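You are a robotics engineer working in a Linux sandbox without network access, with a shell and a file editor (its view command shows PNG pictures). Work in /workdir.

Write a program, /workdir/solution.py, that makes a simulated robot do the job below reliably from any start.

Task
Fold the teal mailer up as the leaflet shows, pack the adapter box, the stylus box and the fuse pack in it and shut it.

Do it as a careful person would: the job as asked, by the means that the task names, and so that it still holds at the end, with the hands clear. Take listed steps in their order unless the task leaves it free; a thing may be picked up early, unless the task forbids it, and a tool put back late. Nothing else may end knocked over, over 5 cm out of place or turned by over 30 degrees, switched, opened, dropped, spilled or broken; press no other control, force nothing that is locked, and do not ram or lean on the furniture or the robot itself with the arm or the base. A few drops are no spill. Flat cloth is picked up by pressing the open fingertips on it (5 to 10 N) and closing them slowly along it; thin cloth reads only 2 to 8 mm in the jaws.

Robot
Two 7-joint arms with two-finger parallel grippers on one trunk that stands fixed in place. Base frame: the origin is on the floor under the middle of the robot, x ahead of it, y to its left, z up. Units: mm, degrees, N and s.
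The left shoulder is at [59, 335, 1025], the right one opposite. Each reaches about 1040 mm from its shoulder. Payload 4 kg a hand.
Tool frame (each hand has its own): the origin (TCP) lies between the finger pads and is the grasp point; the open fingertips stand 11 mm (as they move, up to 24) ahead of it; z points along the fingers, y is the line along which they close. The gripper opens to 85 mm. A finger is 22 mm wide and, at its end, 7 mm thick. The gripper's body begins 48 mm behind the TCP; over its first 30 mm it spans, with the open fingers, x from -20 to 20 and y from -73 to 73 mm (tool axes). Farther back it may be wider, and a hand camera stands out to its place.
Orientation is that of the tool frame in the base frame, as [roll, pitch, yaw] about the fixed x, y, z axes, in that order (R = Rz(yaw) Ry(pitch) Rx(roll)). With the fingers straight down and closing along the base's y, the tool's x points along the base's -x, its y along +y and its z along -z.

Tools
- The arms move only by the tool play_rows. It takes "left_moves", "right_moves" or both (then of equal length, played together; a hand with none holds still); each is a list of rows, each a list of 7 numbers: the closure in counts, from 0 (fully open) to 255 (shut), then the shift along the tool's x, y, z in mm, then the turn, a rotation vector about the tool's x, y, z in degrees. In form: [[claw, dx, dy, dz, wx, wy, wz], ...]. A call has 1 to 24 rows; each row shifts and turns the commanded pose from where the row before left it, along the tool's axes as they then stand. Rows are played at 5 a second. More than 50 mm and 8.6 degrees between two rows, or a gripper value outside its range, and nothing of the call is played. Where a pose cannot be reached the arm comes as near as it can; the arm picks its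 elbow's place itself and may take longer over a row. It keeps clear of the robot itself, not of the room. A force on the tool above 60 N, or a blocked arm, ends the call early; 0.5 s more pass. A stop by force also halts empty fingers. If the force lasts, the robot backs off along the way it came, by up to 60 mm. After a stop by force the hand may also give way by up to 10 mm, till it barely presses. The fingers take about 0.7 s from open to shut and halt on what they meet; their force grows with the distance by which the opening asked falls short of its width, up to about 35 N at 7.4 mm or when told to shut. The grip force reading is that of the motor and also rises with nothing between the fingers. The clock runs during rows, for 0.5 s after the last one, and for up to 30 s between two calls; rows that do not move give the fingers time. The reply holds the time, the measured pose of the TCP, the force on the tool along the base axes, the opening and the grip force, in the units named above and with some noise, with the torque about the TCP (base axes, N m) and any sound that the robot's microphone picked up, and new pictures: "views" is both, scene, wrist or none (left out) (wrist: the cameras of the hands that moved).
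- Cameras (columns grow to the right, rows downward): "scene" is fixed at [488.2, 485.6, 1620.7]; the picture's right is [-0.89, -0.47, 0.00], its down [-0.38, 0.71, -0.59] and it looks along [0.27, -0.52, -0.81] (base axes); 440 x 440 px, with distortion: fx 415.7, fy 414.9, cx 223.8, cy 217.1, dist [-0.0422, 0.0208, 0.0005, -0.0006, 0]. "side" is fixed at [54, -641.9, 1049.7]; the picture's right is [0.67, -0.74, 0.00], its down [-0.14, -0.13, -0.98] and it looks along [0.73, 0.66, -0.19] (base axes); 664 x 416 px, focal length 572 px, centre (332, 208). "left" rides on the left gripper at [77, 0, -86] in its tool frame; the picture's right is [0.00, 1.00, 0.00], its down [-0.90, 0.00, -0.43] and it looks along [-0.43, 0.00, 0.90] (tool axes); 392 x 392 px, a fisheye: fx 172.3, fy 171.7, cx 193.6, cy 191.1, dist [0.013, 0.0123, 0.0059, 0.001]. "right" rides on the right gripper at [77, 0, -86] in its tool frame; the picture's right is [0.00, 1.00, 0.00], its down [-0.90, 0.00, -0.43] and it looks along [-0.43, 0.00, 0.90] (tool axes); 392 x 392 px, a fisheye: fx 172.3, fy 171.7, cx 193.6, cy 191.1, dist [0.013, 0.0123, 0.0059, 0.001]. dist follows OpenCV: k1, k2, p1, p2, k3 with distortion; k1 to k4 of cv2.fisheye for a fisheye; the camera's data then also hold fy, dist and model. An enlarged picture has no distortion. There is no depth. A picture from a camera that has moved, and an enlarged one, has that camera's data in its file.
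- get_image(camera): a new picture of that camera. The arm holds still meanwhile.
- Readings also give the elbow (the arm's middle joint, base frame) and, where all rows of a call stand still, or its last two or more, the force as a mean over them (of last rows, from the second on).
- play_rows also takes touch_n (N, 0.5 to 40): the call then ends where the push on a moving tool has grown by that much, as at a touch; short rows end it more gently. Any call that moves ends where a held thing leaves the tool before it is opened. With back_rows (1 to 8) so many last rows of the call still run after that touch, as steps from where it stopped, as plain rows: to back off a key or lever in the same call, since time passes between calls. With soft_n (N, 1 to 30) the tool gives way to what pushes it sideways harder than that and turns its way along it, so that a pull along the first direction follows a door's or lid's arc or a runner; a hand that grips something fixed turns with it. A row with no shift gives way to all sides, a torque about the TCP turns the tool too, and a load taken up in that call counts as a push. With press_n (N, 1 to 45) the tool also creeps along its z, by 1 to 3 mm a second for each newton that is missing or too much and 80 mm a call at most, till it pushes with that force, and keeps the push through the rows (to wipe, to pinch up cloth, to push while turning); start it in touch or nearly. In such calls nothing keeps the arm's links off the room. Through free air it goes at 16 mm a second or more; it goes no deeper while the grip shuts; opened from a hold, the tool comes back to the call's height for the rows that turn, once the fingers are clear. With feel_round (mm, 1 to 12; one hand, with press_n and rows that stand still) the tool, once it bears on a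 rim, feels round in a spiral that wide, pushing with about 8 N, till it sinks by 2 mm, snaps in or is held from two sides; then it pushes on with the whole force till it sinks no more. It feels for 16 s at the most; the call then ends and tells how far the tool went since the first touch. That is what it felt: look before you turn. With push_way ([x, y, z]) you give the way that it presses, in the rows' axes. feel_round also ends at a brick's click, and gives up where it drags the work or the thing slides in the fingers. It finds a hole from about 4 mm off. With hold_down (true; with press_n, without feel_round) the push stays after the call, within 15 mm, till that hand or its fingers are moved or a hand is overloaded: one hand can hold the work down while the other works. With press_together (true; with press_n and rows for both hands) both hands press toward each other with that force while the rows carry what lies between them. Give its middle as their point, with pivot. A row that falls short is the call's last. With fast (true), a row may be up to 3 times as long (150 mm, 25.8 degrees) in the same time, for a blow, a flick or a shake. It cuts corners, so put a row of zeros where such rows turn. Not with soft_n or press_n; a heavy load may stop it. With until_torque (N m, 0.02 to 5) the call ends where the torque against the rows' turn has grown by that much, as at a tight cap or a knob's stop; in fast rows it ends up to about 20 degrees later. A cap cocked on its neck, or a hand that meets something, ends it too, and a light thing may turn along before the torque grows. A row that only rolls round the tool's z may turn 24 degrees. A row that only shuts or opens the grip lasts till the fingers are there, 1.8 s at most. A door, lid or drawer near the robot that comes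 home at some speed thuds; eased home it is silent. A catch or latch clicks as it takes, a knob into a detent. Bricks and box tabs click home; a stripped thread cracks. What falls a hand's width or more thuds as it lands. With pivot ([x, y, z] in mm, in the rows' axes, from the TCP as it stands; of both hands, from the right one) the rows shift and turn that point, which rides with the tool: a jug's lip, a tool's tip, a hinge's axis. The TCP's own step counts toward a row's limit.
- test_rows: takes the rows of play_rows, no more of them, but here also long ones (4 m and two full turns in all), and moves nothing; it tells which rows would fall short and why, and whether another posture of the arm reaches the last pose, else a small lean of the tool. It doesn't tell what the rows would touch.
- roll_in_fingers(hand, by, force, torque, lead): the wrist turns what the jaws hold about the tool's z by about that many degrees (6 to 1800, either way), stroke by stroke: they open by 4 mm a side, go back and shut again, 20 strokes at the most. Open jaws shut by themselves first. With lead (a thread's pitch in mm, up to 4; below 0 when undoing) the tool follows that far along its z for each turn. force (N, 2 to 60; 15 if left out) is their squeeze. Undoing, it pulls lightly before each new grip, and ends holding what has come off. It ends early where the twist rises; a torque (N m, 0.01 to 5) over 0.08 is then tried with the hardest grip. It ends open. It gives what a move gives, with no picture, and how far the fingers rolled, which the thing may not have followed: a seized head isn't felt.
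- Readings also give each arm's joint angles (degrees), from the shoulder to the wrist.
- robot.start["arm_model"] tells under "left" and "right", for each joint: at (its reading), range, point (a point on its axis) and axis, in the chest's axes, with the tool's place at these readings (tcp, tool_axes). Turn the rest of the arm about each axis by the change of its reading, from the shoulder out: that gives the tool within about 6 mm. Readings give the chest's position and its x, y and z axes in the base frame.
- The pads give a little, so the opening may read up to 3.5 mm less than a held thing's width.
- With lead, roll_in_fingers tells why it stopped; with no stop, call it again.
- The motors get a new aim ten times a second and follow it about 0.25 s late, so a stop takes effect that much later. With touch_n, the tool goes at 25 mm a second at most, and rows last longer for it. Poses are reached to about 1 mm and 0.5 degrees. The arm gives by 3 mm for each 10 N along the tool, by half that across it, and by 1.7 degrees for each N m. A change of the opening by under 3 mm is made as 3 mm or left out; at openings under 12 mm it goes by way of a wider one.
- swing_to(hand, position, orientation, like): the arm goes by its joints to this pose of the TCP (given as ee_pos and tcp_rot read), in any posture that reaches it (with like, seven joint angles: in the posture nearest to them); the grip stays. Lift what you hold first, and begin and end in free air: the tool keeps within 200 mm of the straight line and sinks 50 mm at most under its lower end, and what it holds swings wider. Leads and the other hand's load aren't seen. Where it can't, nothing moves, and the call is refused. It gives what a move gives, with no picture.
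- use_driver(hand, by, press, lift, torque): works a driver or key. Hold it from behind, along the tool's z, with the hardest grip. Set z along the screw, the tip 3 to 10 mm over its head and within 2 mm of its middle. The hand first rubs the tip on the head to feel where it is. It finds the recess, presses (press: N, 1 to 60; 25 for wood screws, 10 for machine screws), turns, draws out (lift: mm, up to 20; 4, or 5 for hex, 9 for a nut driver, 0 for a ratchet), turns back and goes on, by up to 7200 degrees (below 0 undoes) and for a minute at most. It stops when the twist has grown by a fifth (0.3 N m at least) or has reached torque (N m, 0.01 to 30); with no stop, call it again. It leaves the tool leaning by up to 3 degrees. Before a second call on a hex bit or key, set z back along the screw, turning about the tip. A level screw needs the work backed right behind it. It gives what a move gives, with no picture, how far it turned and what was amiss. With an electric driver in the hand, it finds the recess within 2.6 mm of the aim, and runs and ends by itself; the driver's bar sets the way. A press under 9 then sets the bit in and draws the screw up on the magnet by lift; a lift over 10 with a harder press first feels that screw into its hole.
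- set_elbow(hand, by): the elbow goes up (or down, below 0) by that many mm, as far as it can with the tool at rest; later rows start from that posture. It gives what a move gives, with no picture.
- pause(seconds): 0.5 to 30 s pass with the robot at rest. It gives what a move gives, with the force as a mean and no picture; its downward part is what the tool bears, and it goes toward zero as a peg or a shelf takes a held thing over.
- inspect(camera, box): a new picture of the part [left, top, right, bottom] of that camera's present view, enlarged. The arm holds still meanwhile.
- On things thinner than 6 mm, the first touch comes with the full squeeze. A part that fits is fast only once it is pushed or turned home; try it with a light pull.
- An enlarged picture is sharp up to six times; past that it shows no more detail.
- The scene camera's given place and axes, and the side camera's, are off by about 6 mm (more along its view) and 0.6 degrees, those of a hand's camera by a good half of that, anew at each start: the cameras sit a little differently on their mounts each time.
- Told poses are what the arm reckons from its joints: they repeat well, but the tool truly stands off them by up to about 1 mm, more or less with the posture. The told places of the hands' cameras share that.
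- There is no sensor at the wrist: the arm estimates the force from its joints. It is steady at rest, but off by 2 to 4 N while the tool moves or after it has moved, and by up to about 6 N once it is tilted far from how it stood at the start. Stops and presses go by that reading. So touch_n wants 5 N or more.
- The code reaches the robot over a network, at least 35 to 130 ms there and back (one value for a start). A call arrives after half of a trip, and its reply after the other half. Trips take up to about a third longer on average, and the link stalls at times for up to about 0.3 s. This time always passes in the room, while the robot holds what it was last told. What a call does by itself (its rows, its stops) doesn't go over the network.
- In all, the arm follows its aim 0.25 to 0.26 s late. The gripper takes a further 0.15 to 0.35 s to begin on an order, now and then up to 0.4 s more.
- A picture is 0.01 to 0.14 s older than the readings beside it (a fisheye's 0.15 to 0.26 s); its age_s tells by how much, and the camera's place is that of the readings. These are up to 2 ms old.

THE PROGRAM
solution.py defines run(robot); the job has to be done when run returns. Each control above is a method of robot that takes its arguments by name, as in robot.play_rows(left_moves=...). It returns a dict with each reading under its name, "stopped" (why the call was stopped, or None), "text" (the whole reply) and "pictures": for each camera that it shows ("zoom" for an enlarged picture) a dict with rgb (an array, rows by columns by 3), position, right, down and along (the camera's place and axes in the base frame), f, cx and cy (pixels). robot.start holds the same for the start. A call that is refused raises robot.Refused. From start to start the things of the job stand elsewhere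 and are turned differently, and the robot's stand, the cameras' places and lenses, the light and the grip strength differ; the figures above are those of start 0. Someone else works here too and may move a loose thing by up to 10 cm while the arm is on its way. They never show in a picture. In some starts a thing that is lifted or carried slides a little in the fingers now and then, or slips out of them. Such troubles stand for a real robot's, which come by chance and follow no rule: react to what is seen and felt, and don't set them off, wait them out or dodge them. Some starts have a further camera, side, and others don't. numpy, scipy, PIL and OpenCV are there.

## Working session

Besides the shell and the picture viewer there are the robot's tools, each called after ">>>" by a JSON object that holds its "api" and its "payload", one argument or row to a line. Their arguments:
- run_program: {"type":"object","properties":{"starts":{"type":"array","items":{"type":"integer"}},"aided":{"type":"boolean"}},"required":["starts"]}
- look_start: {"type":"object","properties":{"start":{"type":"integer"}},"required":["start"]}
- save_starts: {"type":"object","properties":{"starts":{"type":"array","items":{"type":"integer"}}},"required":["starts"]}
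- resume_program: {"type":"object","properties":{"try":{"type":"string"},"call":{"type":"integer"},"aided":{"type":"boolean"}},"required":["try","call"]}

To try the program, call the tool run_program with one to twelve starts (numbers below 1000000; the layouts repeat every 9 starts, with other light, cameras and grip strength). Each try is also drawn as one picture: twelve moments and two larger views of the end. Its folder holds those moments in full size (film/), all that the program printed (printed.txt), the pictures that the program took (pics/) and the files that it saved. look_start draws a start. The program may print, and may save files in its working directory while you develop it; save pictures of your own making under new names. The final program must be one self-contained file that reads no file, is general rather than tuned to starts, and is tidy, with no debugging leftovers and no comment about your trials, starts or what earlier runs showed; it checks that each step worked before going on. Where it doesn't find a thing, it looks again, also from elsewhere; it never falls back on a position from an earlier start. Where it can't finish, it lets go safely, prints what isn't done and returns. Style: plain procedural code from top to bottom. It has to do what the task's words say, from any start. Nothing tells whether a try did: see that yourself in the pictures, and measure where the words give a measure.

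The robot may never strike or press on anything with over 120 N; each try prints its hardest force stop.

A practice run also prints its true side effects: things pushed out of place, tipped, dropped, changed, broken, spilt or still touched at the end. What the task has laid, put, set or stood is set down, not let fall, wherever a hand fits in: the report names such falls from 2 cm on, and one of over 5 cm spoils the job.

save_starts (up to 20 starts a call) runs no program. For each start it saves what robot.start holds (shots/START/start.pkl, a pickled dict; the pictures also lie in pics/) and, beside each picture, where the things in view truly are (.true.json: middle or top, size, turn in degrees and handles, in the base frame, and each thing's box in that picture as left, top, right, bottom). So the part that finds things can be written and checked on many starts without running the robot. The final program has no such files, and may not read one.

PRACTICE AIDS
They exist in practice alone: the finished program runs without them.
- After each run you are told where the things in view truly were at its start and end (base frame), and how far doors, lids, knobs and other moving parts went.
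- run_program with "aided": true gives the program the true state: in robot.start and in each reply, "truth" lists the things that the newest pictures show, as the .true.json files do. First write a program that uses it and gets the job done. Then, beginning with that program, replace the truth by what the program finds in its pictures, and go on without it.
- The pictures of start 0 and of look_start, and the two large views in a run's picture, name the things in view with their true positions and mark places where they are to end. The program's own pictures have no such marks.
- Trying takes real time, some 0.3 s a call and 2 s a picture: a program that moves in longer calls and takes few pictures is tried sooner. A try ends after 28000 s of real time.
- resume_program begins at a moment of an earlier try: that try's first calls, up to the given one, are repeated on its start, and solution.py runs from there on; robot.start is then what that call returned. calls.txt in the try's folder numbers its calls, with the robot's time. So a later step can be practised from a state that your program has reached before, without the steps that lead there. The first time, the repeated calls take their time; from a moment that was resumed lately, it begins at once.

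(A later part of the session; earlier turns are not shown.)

View /workdir/v/m.png

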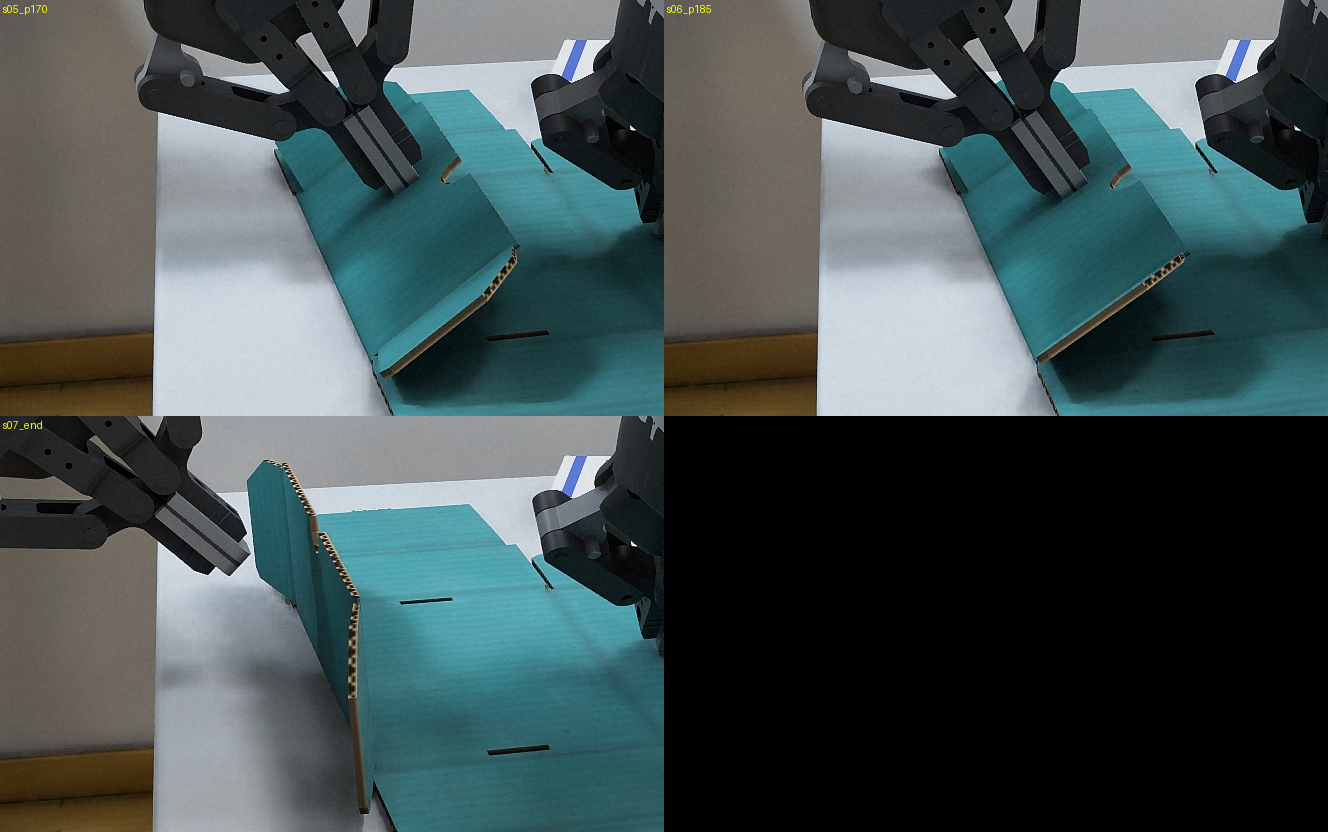

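```bash
cd /workdir; ls; cat lib.py; cat mk.py; cat mont.py
```

```text
e1.py
e2.py
e3.py
e4.py
e5.py
e6.py
lib.py
mk.py
mont.py
pics
rect.py
runs
shots
solution.py
start0
tools_sheet.py
v
import numpy as np, cv2, pickle
from PIL import Image
from scipy.spatial.transform import Rotation as Rot, Slerp
np.set_printoptions(precision=1,suppress=True,linewidth=200)
S={}
HANDS=('left','right')
def init(robot):
    S['robot']=robot; S['last']=robot.start; S['truth']={}
    S['cmd']={h:meas(h) for h in HANDS}
    S['claw']={h:float(np.clip(round((85.2-robot.start[h+'_grip_width'])*3),0,255)) for h in HANDS}
    note(robot.start)
def note(r):
    for t in r.get('truth') or []:
        S['truth'][t['name'].replace('teal mailer ','')]=t
    if 'left_ee_pos' in r or 'right_ee_pos' in r:
        S['last']={**S['last'],**r}
    return r
def meas(h):
    r=S['last']
    return np.array(r[h+'_ee_pos'],float),Rot.from_euler('xyz',r[h+'_tcp_rot'],degrees=True).as_matrix()
def force(h): return np.array(S['last'][h+'_ft_force'],float)
def unit(v):
    v=np.array(v,float); return v/np.linalg.norm(v)
def rot(axis,deg): return Rot.from_rotvec(unit(axis)*np.radians(deg)).as_matrix()
def frame(z,y):
    z=unit(z); y=unit(np.array(y,float)-z*np.dot(y,z)); return np.column_stack([np.cross(y,z),y,z])
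def steps(a,b,mm=45,deg=8):
    d=np.linalg.norm(b[0]-a[0]); w=Rot.from_matrix(a[1].T@b[1]).as_rotvec()
    return max(1,int(np.ceil(max(d/mm,np.degrees(np.linalg.norm(w))/deg)-1e-6)))
def between(a,b,t):
    w=Rot.from_matrix(a[1].T@b[1]).as_rotvec()
    return a[0]+(b[0]-a[0])*t,a[1]@Rot.from_rotvec(w*t).as_matrix()
def row(a,b,claw):
    return [float(claw)]+[float(x) for x in a[1].T@(b[0]-a[0])]+[float(x) for x in np.degrees(Rot.from_matrix(a[1].T@b[1]).as_rotvec())]
def go(left=None,right=None,mm=45,deg=8,tag=None,**opt):
    """each hand: list of (p,R) or (p,R,claw) in the base frame; equal lengths"""
    way={h:(w if isinstance(w,list) else [w]) for h,w in (('left',left),('right',right)) if w is not None}
    n=max(len(w) for w in way.values())
    rows={h:[] for h in way}; poses={h:[] for h in way}
    at={h:S['cmd'][h] for h in way}
    for i in range(n):
        to={h:way[h][min(i,len(way[h])-1)] for h in way}
        to={h:(np.array(t[0],float),t[1])+tuple(t[2:]) for h,t in to.items()}
        k=max(steps(at[h],to[h],mm,deg) for h in way)
        for h in way:
            if len(to[h])>2: S['claw'][h]=to[h][2]
            a=at[h]
            for j in range(1,k+1):
                b=between(at[h],to[h],j/k); rows[h].append(row(a,b,S['claw'][h])); poses[h].append(b); a=b
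            at[h]=a
    N=len(next(iter(rows.values())))
    for i in range(0,N,24):
        r=note(S['robot'].play_rows(**{h+'_moves':rows[h][i:i+24] for h in way},**opt))
        for h in way: S['cmd'][h]=poses[h][min(i+24,N)-1]
        short=[k+str(r[k]) for k in r if 'out of reach' in k]
        if short: print('SHORT',short,[r[h+'_joint angles'] for h in way])
        if r['stopped'] or short:
            for h in way: S['cmd'][h]=meas(h)
            break
    if tag is not None or r['stopped']: show(tag,way,r)
    return r
def show(tag,hands=HANDS,r=None):
    s=f"#{S["robot"].n} [{tag}] t={S['last']['clock']}"
    for h in hands:
        p,R=meas(h); c=S['cmd'][h]
        q=loc(p) if 'O' in S else p
        f=S['M'].T@force(h) if 'O' in S else force(h)
        s+=f" {h[0]}: {q} err {p-c[0]} {np.degrees(Rot.from_matrix(R.T@c[1]).magnitude()):.1f} F {f} w {S['last'][h+'_grip_width']}"
    if r is not None:
        if r['stopped']: s+=' STOP '+str(r['stopped'])
        for k in r:
            if not (k.startswith(('left_','right_','chest','left joints','right joints')) or k in ('stopped','text','clock','truth','pictures')): s+=f' <{k}={r[k]}>'
    if 'watch' in S and 'O' in S: s+=' | '+' '.join(f'{ang(n)}' for n in S['watch'])+' | '+base()
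    print(s)
def true_frame():
    T=S['truth']; m=T['teal mailer']
    a=np.array(T['left inner wall']['centre'])-T['right inner wall']['centre'] if 'left inner wall' in T and 'right inner wall' in T and abs(T['left outer wall']['now'])<1 and abs(T['right outer wall']['now'])<1 and abs(T['left inner wall']['now'])<1 and abs(T['right inner wall']['now'])<1 else None
    yaw=np.degrees(np.arctan2(a[1],a[0]))-90 if a is not None else (m['yaw']+180)%180-90
    S['O']=np.array([m['centre'][0],m['centre'][1],740.]); S['M']=rot([0,0,1],yaw)
    print('frame',S['O'],round(yaw,2))
def W(p): return S['O']+S['M']@np.array(p,float)
def loc(p): return S['M'].T@(np.array(p,float)-S['O'])
TIP=24.
def P(tip,z,y,claw=None,ahead=TIP):
    """pose from the fingertips' middle, all in the mailer's frame"""
    R=S['M']@frame(z,y); p=W(tip)-R[:,2]*ahead
    return (p,R) if claw is None else (p,R,claw)
def angles(tag=''):
    T=S['truth']
    print('  angles',tag,{n:round(t['now']) for n,t in sorted(T.items()) if 'now' in t and abs(t['now'])>0.5},'base',loc(T['teal mailer']['centre']),T['teal mailer']['yaw'],T['teal mailer'].get('tilt'))
def project(c,X):
    X=np.atleast_2d(np.array(X,float))-np.array(c['position'])
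    x,y,z=X@np.array(c['right']),X@np.array(c['down']),X@np.array(c['along'])
    m=c.get('model'); d=c.get('dist')
    if m=='fisheye':
        r=np.hypot(x,y)+1e-9; t=np.arctan2(r,z); t2=t*t
        k=t*(1+t2*(d[0]+t2*(d[1]+t2*(d[2]+t2*d[3]))))/r; a,b=x*k,y*k
    else:
        z=np.maximum(z,1e-3); a,b=x/z,y/z
        if d is not None:
            r2=np.minimum(a*a+b*b,4); k=1+r2*(d[0]+r2*(d[1]+r2*d[4]))
            a,b=a*k+2*d[2]*a*b+d[3]*(r2+2*a*a),b*k+d[2]*(r2+2*b*b)+2*d[3]*a*b
    return np.column_stack([c['cx']+c['f']*a,c['cy']+c.get('fy',c['f'])*b])
def snap(name,cam='side',at=(0,0,40),rad=130):
    c=S.setdefault('cams',{}).get(cam) or S['robot'].start['pictures'].get(cam)
    if c is None or cam in HANDS:
        c=note(S['robot'].get_image(camera=cam))['pictures'][cam]
    if cam not in HANDS: S['cams'][cam]=c
    X=W(at); u,v=project(c,X)[0]; k=c['f']*rad/np.linalg.norm(X-c['position'])
    H,Wd=c['rgb'].shape[:2]; kx=k*Wd/H
    box=[int(max(0,u-kx)),int(max(0,v-k)),int(min(Wd,u+kx)),int(min(H,v+k))]
    r=note(S['robot'].inspect(camera=cam,box=box)); p=r['pictures']['zoom']
    S['n']=S.get('n',0)+1
    Image.fromarray(p['rgb']).save(f"s{S['n']:02d}_{name}.png")
    if r.get('truth'): angles(name)
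    return p
def axrot(a,t):
    K=np.array([[0,-a[2],a[1]],[a[2],0,-a[0]],[-a[1],a[0],0]]); return np.eye(3)+np.sin(t)*K+(1-np.cos(t))*K@K
def fk(h,q,st=None):
    st=st or S['robot'].start
    m=st['arm_model'][h]; R=np.eye(3); t=np.array(st['chest position'],float); pts=[]; axs=[]
    for i in range(7):
        a=unit(m['axis'][i]); c=np.array(m['point'][i])
        pts.append(R@c+t); axs.append(R@a)
        Q=axrot(a,np.radians(q[i]-m['at'][i])); t=t+R@(c-Q@c); R=R@Q
    return R@np.array(m['tcp'])+t,R@np.array(m['tool_axes']).T,np.array(pts),np.array(axs)
def ik(h,p,R,q0,st=None,pull=None,n=60):
    q=np.array(q0,float)
    for i in range(n):
        x,Q,pts,axs=fk(h,q,st)
        e=np.r_[(p-x)/300,Rot.from_matrix(R@Q.T).as_rotvec()]
        J=np.vstack([np.cross(axs,x-pts).T/300,axs.T])
        Ji=J.T@np.linalg.inv(J@J.T+1e-4*np.eye(6))
        d=Ji@e
        if pull is not None and i<n-6: d+=(np.eye(7)-Ji@J)@pull(q,pts,axs)
        d*=min(1,0.3/(np.abs(d).max()+1e-9)); q+=np.degrees(d)
        if np.abs(d).max()<1e-4 and (pull is None): break
    return (q+180)%360-180,np.linalg.norm(e)
def posture(h,p,R,q3=-25,st=None):
    best=None
    sg=1 if h=='left' else -1
    az=-sg*np.degrees(np.arctan2(p[1]-R[1,2]*300-sg*335,p[0]-R[0,2]*300-60))
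    def pull(q,pts,axs):
        g=np.zeros(7); g[2]=np.radians(q3-q[2])*0.7; return g
    for q5,q6 in ((0,50),(70,60),(-70,60),(0,-40),(140,40),(-140,40)):
        q=np.array([az-15,45,q3,85,q5,q6,0.])
        Q=fk(h,q,st)[1]
        x=Q.T@R[:,0]; q[6]=sg*np.degrees(np.arctan2(x[1],x[0]))
        q,e=ik(h,p,R,q,st,pull,30)
        lim=np.array([175,126,175,145,175,117,175.])
        c=e*1e4+np.sum(np.maximum(0,np.abs(q)-lim+25)**2)*0.05+(100 if q[3]<2 else 0)+abs(q[4])*0.05+(5 if q[5]<0 else 0)
        if best is None or c<best[0]: best=(c,q,e)
    return best[1]
def swing(h,pose,q3=-25,tag=None):
    q=posture(h,pose[0],pose[1],q3)
    r=note(S['robot'].swing_to(hand=h,position=[float(x) for x in pose[0]],orientation=[float(x) for x in Rot.from_matrix(pose[1]).as_euler('xyz',degrees=True)],like=[float(x) for x in q]))
    S['cmd'][h]=(np.array(pose[0],float),pose[1])
    print('swing',h,'want',q,'got',r[h+'_joint angles']); show(tag,[h],r)
    return r
import time, copy, base64, os
RESUME=None
class Proxy:
    def __init__(s,r,n0): s.r=r; s.Refused=r.Refused; s.start=r.start; s.n=n0; s.log={}
    def keep(s): s.log[s.n]=copy.deepcopy({k:v for k,v in S.items() if k not in ('robot','last','cams')})
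    def __getattr__(s,k):
        f=getattr(s.r,k)
        def g(**a):
            s.keep(); s.n+=1; return f(**a)
        return g
def run(robot):
    t0=time.time()
    px=Proxy(robot,0)
    if RESUME:
        n0,st,start0=pickle.loads(base64.b64decode(RESUME)); px.n=n0
        S.update(st); S['robot']=px; S['last']={**start0,**robot.start}; px.start={**start0,'pictures':{}}; note(robot.start)
    else: init(px)
    try: main(px)
    finally:
        px.keep()
        pickle.dump((px.log,{k:v for k,v in px.start.items() if k!='pictures'}),open('states.pkl','wb'))
        print('calls',px.n,'real',round(time.time()-t0))
def ang(n): return S['truth'][n]['now'] if n in S['truth'] else None

def AH(w): return 11+(np.sqrt(57.15**2-(w/2-4.9)**2)-43.0)*13.3/13.9
def PF(pt,z,y,claw,width,side):
    """pose with the tip of the pad face of finger `side` (+1/-1 along tool y) at pt"""
    R=S['M']@frame(z,y); ahead=AH(width); p=W(pt)-R[:,2]*ahead-R[:,1]*side*width/2
    return (p,R,claw)
def base(): 
    m=S['truth']['teal mailer']; return f"{loc(m['centre'])} {m['yaw']} {m.get('tilt')}"
DN=np.array([0,0,-1.])
def hold(h,n=25,tag='hold',rows=5):
    return go(**{h:[S['cmd'][h]]*rows},press_n=n,push_way=list(map(float,S['cmd'][h][1].T@DN)),hold_down=True,tag=tag)
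#!/usr/bin/env python3
import sys,pickle,base64,glob
src=open('/workdir/lib.py').read()
args=sys.argv[1:]
for a in args:
    if a.endswith('.py'): src+=open('/workdir/'+a).read()
    else:
        t,c=a.split(':'); d=glob.glob(f'/workdir/runs/{int(t):03d}_*')[0]
        log,st=pickle.load(open(d+'/states.pkl','rb'))
        src=src.replace('RESUME=None','RESUME='+repr(base64.b64encode(pickle.dumps((int(c),log[int(c)],st)))))
        print(d,c)
open('/workdir/solution.py','w').write(src)
import sys,glob,os
from PIL import Image, ImageDraw
d=sys.argv[1] if len(sys.argv)>1 and sys.argv[1]!='-' else sorted(glob.glob('/workdir/runs/*'),key=lambda p:int(os.path.basename(p).split('_')[0]))[-1]
if d.isdigit(): d=glob.glob(f'/workdir/runs/{int(d):03d}_*')[0]
fs=sorted(glob.glob(d+'/s[0-9][0-9]_*.png'))
if len(sys.argv)>2: fs=eval('fs['+sys.argv[2]+']')
n=len(fs); c=1 if n==1 else 2 if n<=4 else 3 if n<=12 else 4
ims=[Image.open(f) for f in fs]
H=416 if n<=4 else 300 if n<=12 else 250
ims=[i.resize((int(i.width*H/i.height),H),Image.LANCZOS) for i in ims]
Wd=max(i.width for i in ims)
out=Image.new('RGB',(Wd*c,H*((n+c-1)//c)))
for k,(i,f) in enumerate(zip(ims,fs)):
    ImageDraw.Draw(i).text((3,3),os.path.basename(f)[:-4],fill=(255,255,0)); out.paste(i,(k%c*Wd,k//c*H))
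out.save('/workdir/v/m.png'); print(d,n)
```

```bash
cd /workdir; ls runs; ls v; ls start0/pics; ls shots/0/pics; for f in e*.py; do echo "== $f"; done; cat e15.py 2>/dev/null
```

```text
002_start4
003_start3
004_start3
005_start3
006_start4
007_start4
008_start4
009_start4
010_start4
011_start4
012_start4
013_start4
014_start2
015_start4
leaf.png
m.png
raw.png
rect.png
sheet_left.png
sheet_right.png
sheet_scene.png
sheet_side.png
000_left.json
000_left.png
000_right.json
000_right.png
000_scene.json
000_scene.png
000_side.json
000_side.png
000_left.json
000_left.png
000_left.true.json
000_right.json
000_right.png
000_right.true.json
000_scene.json
000_scene.png
000_scene.true.json
000_side.json
000_side.png
000_side.true.json
== e1.py
== e2.py
== e3.py
== e4.py
== e5.py
== e6.py
```

```bash
cd /workdir; cat e5.py; echo ------; cat e6.py; echo -----; cat e4.py; cat shots/4/pics/000_scene.true.json | head -c 3000
```

```text
def main(robot):
    S['watch']=['front wall','left front ear','back wall']
    zr=unit([0,0.9,-1])
    zl=unit([1,0,-1]); y=[-1,0,0]
    def tip(a,r=48,zl=zl):
        t=np.radians(a); return P([6-51.5-r*np.cos(t)-5*np.sin(t),30,1.5+r*np.sin(t)-3*np.cos(t)],zl,y,255)
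    go(right=[P([35,-10,15],zr,[1,0,0]),P([85,10,15],zr,[1,0,0]),P([85,10,8],zr,[1,0,0])],tag='off')
    hold('right')
    z2=unit([0.6,0,-1])
    go(left=[tip(a) for a in range(50,111,10)],tag='110')
    for top,wait in ((130,0),(130,0),(130,10),(150,0),(170,0),(185,0)):
        go(left=[tip(a,zl=z2) for a in range(110,top+1,10)]+[tip(top,zl=z2)]*2,tag=f'push {top}')
        if wait: note(robot.pause(seconds=wait)); show('wait',['left'])
        if top>160: snap(f'p{top}',at=(-40,20,20),rad=80)
        go(left=[tip(a,zl=z2) for a in range(top,109,-10)]+[tip(a) for a in range(100,69,-10)],tag='rel')
    snap('end',at=(-40,20,20),rad=80)
------
def main(robot):
    true_frame(); S['watch']=['left outer wall','left wall top','left inner wall']
    dn=np.array([0,0,-1.])
    for c in (30,60,90,120,150,180,200,220,240,255,0):
        r=go(left=[S['cmd']['left']+(c,)]*3); print(c,r['left_grip_width'],end='; ')
    print()
    zr=rot([1,0,0],20)@dn
    swing('right',P([0,-20,150],zr,[1,0,0],0,11))
    zl=rot([1,0,0],-3)@dn; y=[0,-1,0]
    mk=lambda p:PF(p,zl,y,0,85,-1)
    swing('left',mk([-25,235,150]))
    go(left=mk([-25,232,20]),right=P([0,-20,20],zr,[1,0,0],0,11),tag='down')
    go(right=P([0,-20,4],zr,[1,0,0],0,11),mm=5,tag='near')
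    go(right=[S['cmd']['right']]*6,press_n=25,push_way=list(map(float,S['cmd']['right'][1].T@dn)),hold_down=True,tag='hold')
    print(S['last']['text'])
    for over,step in ((3,3),(6,3),(6,8)):
        e=224+loc(S['truth']['teal mailer']['centre'])[1]
        go(left=mk([-25,e+5,10]),tag='at')
        go(left=[mk([-25,e+4,-0.5])]*2,mm=5,tag='low')
        go(left=[mk([-25,e-over,-0.5])],mm=2,tag='in')
        arc=lambda a:mk([-25,e-over-65*(1-np.cos(np.radians(a))),-0.5+65*np.sin(np.radians(a))])
        for a0,a1 in ((0,10),(10,25),(25,45)):
            go(left=[arc(a) for a in np.linspace(a0,a1,int((a1-a0)/step)+2)[1:]],tag=f'arc {a1}')
        snap(f'o{over}',at=(0,180,20),rad=80)
        go(left=[mk([-25,e+5,60])],tag='away')
        if ang('left inner wall')>3: break
-----
def main(robot):
    S['watch']=['front wall']
    dn=[0,0,-1]
    go(left=P([-190,40,80],unit([1,0,-1]),[0,-1,0],255))
    zr=unit([0,0.9,-1])
    go(right=P([35,-10,25],zr,[1,0,0],255),tag='down')
    go(right=P([35,-10,1],zr,[1,0,0]),mm=5,tag='hold')
    go(right=P([-15,-10,1],zr,[1,0,0]),mm=10,tag='drag')
    go(right=P([-15,-10,10],zr,[1,0,0]),mm=10,tag='up')
    true_frame()
    go(right=P([35,-10,10],zr,[1,0,0],255),tag='down')
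    go(right=P([35,-10,-3],zr,[1,0,0]),mm=5,tag='hold')
    zl=unit([1,0,-1]); y=[-1,0,0]
    def tip(a,r=45):
        t=np.radians(a); return P([-51.5-r*np.cos(t)-4*np.sin(t)-2,30,1.5+r*np.sin(t)-6*np.cos(t)],zl,y,255)
    go(left=[P([-150,30,60],zl,y),P([-150,30,-22],zl,y),P([-100,30,-22],zl,y)],tag='under')
    snap('under',at=(-80,20,20),rad=90)
    go(left=[S['cmd']['left']]*4,tag='zero')
    for a in (-15,-5,5,15,30):
        go(left=[tip(a)]*4,tag=f'push {a}')
    go(left=[tip(15),tip(0),tip(-15),tip(-25)],tag='rel')
    for top in (60,90,120):
        go(left=[tip(a) for a in range(-20 if top==60 else top-80,top+1,10)]+[tip(top)]*3,tag=f'push {top}')
        snap(f'p{top}',at=(-60,20,20),rad=90)
        go(left=[tip(a) for a in range(top,max(top-81,-21),-10)],tag='rel')
        for i in range(2):
            note(robot.pause(seconds=2)); show('wait',['left'])
{"time_s": 0.0, "things": [{"name": "teal mailer", "centre": [612.0, 42.0, 741.0], "size": [186.0, 103.0, 3.0], "yaw": -80.0, "tilt": 0, "foot_top_z": [740.0, 743.0], "box": [171, 233, 264, 311]}, {"name": "adapter box", "centre": [686.0, 264.0, 748.0], "size": [72.0, 46.0, 16.0], "yaw": -105.0, "tilt": 0, "foot_top_z": [740.0, 756.0], "box": [76, 303, 132, 349]}, {"name": "teal mailer inside", "top": [616.0, 43.0, 743.0], "size": [142.0, 76.0], "yaw": -80.0}, {"name": "stylus box", "centre": [774.0, 272.0, 748.0], "size": [60.0, 44.0, 16.0], "yaw": -94.0, "tilt": 0, "foot_top_z": [740.0, 756.0], "box": [39, 286, 87, 325]}, {"name": "fuse pack", "centre": [736.0, -339.0, 748.0], "size": [56.0, 40.0, 16.0], "yaw": -124.0, "tilt": 0, "foot_top_z": [740.0, 756.0], "box": [251, 157, 277, 173]}, {"name": "teal mailer right front ear", "centre": [550.0, -82.0, 741.0], "handles": [[557.0, -98.0, 741.0]], "moves": "turns",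 "axis": [-0.99, -0.17, 0.0], "pivot": [544.0, -60.0, 741.0], "now": -0.0, "shut_open": [90.0, 0.0], "box": [265, 234, 296, 255]}, {"name": "teal mailer right wall top", "centre": [639.0, -115.0, 741.0], "moves": "turns", "axis": [-0.99, -0.17, 0.0], "pivot": [638.0, -112.0, 741.0], "now": -0.0, "shut_open": [90.0, 0.0], "box": [230, 215, 274, 229]}, {"name": "teal mailer left inner wall", "centre": [579.0, 233.0, 741.0], "handles": [[575.0, 256.0, 741.0]], "moves": "turns", "axis": [0.99, 0.17, 0.0], "pivot": [584.0, 203.0, 741.0], "now": -0.0, "shut_open": [90.0, 0.0], "box": [133, 321, 206, 371]}, {"name": "teal mailer right outer wall", "centre": [633.0, -81.0, 741.0], "moves": "turns", "axis": [-0.99, -0.17, 0.0], "pivot": [628.0, -50.0, 741.0], "now": -0.0, "shut_open": [90.0, 0.0], "box": [216, 217, 275, 246]}, {"name": "teal mailer left front ear", "centre": [512.0, 139.0, 741.0], "handles": [[513.0, 157.0, 741.0]], "moves": "turns", "axis": [0.99, 0.17, 0.0], "pivot": [514.0, 117.0, 741.0], "now": -0.0, "shut_open": [90.0, 0.0], "box": [218, 310, 261, 339]}, {"name": "teal mailer right inner wall", "centre": [645.0, -149.0, 741.0], "handles": [[649.0, -172.0, 741.0]], "moves": "turns", "axis": [-0.99, -0.17, 0.0], "pivot": [639.0, -118.0, 741.0], "now": -0.0, "shut_open": [90.0, 0.0], "box": [231, 202, 281, 227]}, {"name": "teal mailer left wall top", "centre": [585.0, 200.0, 741.0], "moves": "turns", "axis": [0.99, 0.17, 0.0], "pivot": [585.0, 196.0, 741.0], "now": -0.0, "shut_open": [90.0, 0.0], "box": [152, 318, 208, 341]}, {"name": "teal mailer left outer wall", "centre": [591.0, 166.0, 741.0], "moves": "turns", "axis": [0.99, 0.17, 0.0], "pivot": [596.0, 134.0, 741.0], "now": -0.0, "shut_open": [90.0, 0.0], "box": [152, 292, 226, 339]}, {"name": "teal mailer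 front wall", "centre": [530.0, 28.0, 741.0], "moves": "turns", "axis": [-0.17, 0.99, 0.0], "pivot": [561.0, 34.0, 741.0], "now": 0.0, "shut_open": [90.0, 0.0], "box": [227, 247, 294, 322]}, {"name": "teal mailer right back ear", "centre": [711.0, -55.0, 741.0], "handle
```

View /workdir/v/leaf.png

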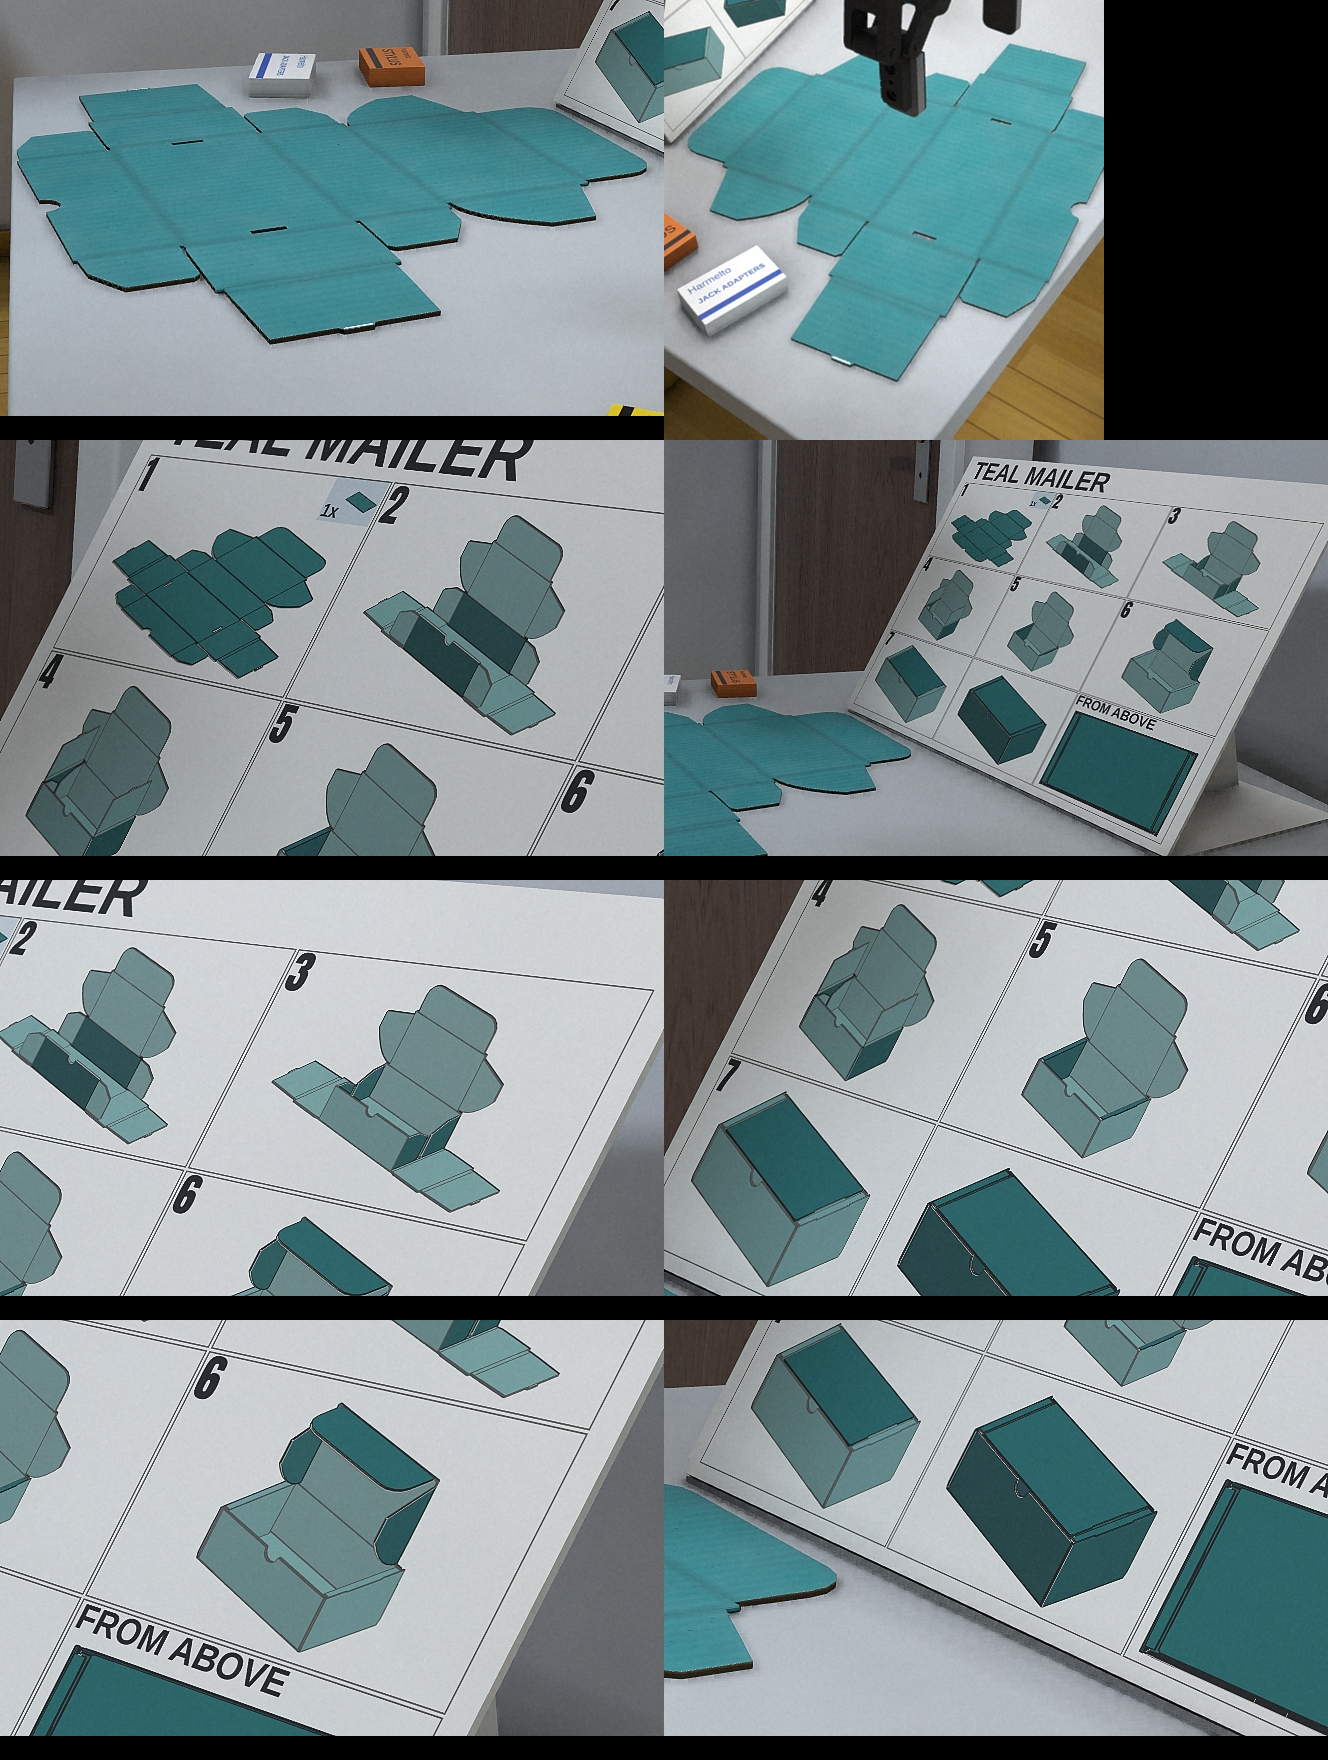

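View /workdir/v/rect.png

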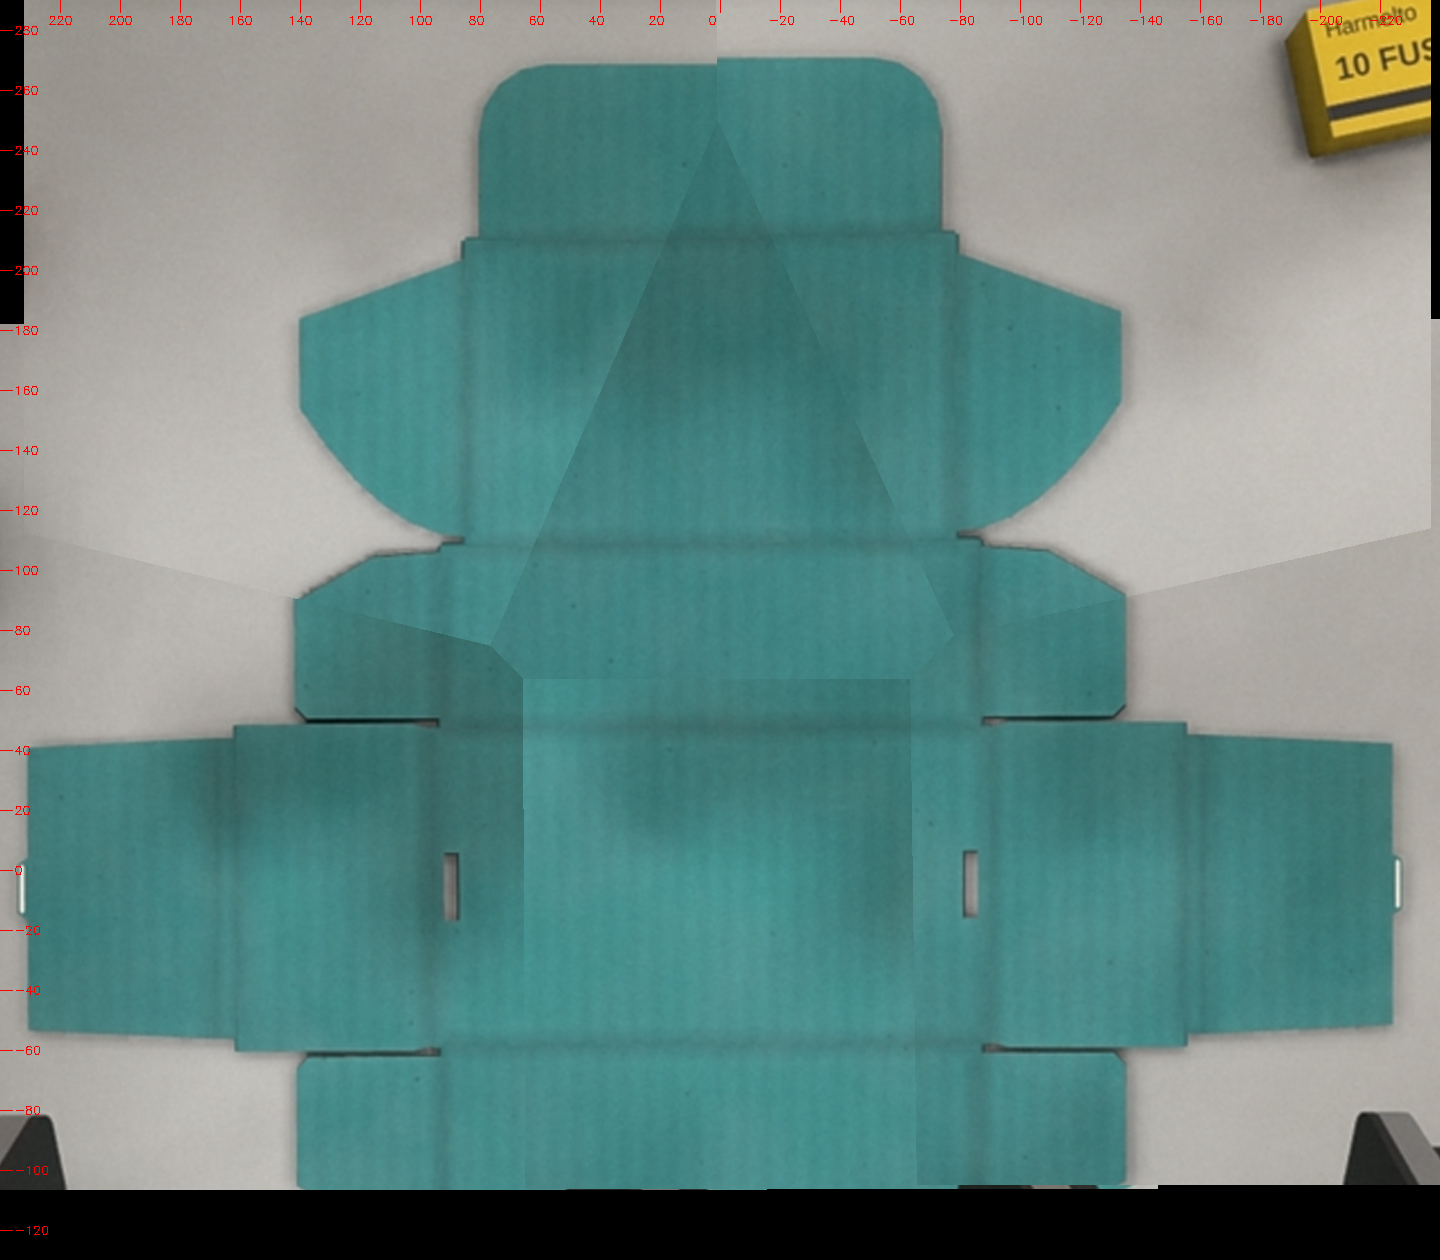

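```bash
cd /workdir
python3 - <<'E'
import json,glob,numpy as np
for k in range(18):
    T={}
    for f in glob.glob(f'shots/{k}/pics/*.true.json'):
        for t in json.load(open(f))['things']: T[t['name']]=t
    m=T['teal mailer']; yaw=(m['yaw']+180)%180-90
    s=f"{k} base {m['centre'][:2]} yaw {yaw}"
    a=np.radians(yaw); M=np.array([[np.cos(a),np.sin(a)],[-np.sin(a),np.cos(a)]])
    for n in ('adapter box','stylus box','fuse pack'):
        if n in T: s+=f" | {n[:3]} {T[n]['centre'][:2]} {T[n]['yaw']} loc {(M@(np.array(T[n]['centre'][:2])-m['centre'][:2])).round()}"
    if k<10: print(s)
    if k==4:
        for n,t in T.items(): print('   ',n,{a:b for a,b in t.items() if a not in('name','box','centre','axis','pivot')})
E
```

```text
0 base [615.0, 56.0] yaw -9.0 | ada [742.0, 316.0] -94.0 loc [ 85. 277.] | sty [842.0, 252.0] -107.0 loc [194. 229.] | fus [822.0, -365.0] -115.0 loc [ 270. -383.]
1 base [596.0, 66.0] yaw 11.0 | ada [706.0, 310.0] -87.0 loc [155. 219.] | sty [863.0, 270.0] -74.0 loc [301. 149.] | fus [708.0, -250.0] -112.0 loc [  50. -332.]
2 base [615.0, -17.0] yaw 8.0 | ada [689.0, 249.0] -95.0 loc [110. 253.] | sty [758.0, 260.0] -81.0 loc [180. 254.] | fus [781.0, -315.0] -134.0 loc [ 123. -318.]
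3 base [598.0, -29.0] yaw 0.0 | ada [707.0, 247.0] -89.0 loc [109. 276.] | sty [813.0, 240.0] -95.0 loc [215. 269.] | fus [864.0, -249.0] -78.0 loc [ 266. -220.]
4 base [612.0, 42.0] yaw 10.0 | ada [686.0, 264.0] -105.0 loc [111. 206.] | sty [774.0, 272.0] -94.0 loc [199. 198.] | fus [736.0, -339.0] -124.0 loc [  56. -397.]
    teal mailer {'size': [186.0, 103.0, 3.0], 'yaw': -80.0, 'tilt': 0, 'foot_top_z': [740.0, 743.0]}
    adapter box {'size': [72.0, 46.0, 16.0], 'yaw': -105.0, 'tilt': 0, 'foot_top_z': [740.0, 756.0]}
    teal mailer inside {'top': [616.0, 43.0, 743.0], 'size': [142.0, 76.0], 'yaw': -80.0}
    stylus box {'size': [60.0, 44.0, 16.0], 'yaw': -94.0, 'tilt': 0, 'foot_top_z': [740.0, 756.0]}
    fuse pack {'size': [56.0, 40.0, 16.0], 'yaw': -124.0, 'tilt': 0, 'foot_top_z': [740.0, 756.0]}
    teal mailer right front ear {'handles': [[557.0, -98.0, 741.0]], 'moves': 'turns', 'now': -0.0, 'shut_open': [90.0, 0.0]}
    teal mailer right wall top {'moves': 'turns', 'now': -0.0, 'shut_open': [90.0, 0.0]}
    teal mailer left inner wall {'handles': [[575.0, 256.0, 741.0]], 'moves': 'turns', 'now': -0.0, 'shut_open': [90.0, 0.0]}
    teal mailer right outer wall {'moves': 'turns', 'now': -0.0, 'shut_open': [90.0, 0.0]}
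    teal mailer left front ear {'handles': [[513.0, 157.0, 741.0]], 'moves': 'turns', 'now': -0.0, 'shut_open': [90.0, 0.0]}
    teal mailer right inner wall {'handles': [[649.0, -172.0, 741.0]], 'moves': 'turns', 'now': -0.0, 'shut_open': [90.0, 0.0]}
    teal mailer left wall top {'moves': 'turns', 'now': -0.0, 'shut_open': [90.0, 0.0]}
    teal mailer left outer wall {'moves': 'turns', 'now': -0.0, 'shut_open': [90.0, 0.0]}
    teal mailer front wall {'moves': 'turns', 'now': 0.0, 'shut_open': [90.0, 0.0]}
    teal mailer right back ear {'handles': [[710.0, -72.0, 741.0]], 'moves': 'turns', 'now': 0.0, 'shut_open': [90.0, 0.0]}
    teal mailer left back ear {'handles': [[667.0, 183.0, 741.0]], 'moves': 'turns', 'now': 0.0, 'shut_open': [90.0, 0.0]}
5 base [609.0, -61.0] yaw 11.0 | ada [716.0, 197.0] -96.0 loc [154. 233.] | sty [803.0, 189.0] -121.0 loc [238. 208.] | fus [849.0, -390.0] -77.0 loc [ 173. -369.]
6 base [624.0, -121.0] yaw 23.0 | ada [566.0, 211.0] -101.0 loc [ 76. 328.] | sty [668.0, 165.0] -78.0 loc [152. 246.] | fus [823.0, -343.0] -138.0 loc [  96. -282.]
7 base [630.0, -44.0] yaw 2.0 | ada [669.0, 254.0] -105.0 loc [ 49. 296.] | sty [751.0, 260.0] -95.0 loc [132. 300.] | fus [748.0, -343.0] -63.0 loc [ 107. -303.]
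8 base [611.0, -17.0] yaw -9.0 | ada [748.0, 164.0] -97.0 loc [107. 200.] | sty [700.0, 262.0] -64.0 loc [ 44. 289.] | fus [761.0, -296.0] -92.0 loc [ 192. -252.]
9 base [615.0, 56.0] yaw -9.0 | ada [742.0, 316.0] -94.0 loc [ 85. 277.] | sty [842.0, 252.0] -107.0 loc [194. 229.] | fus [822.0, -365.0] -115.0 loc [ 270. -383.]
```

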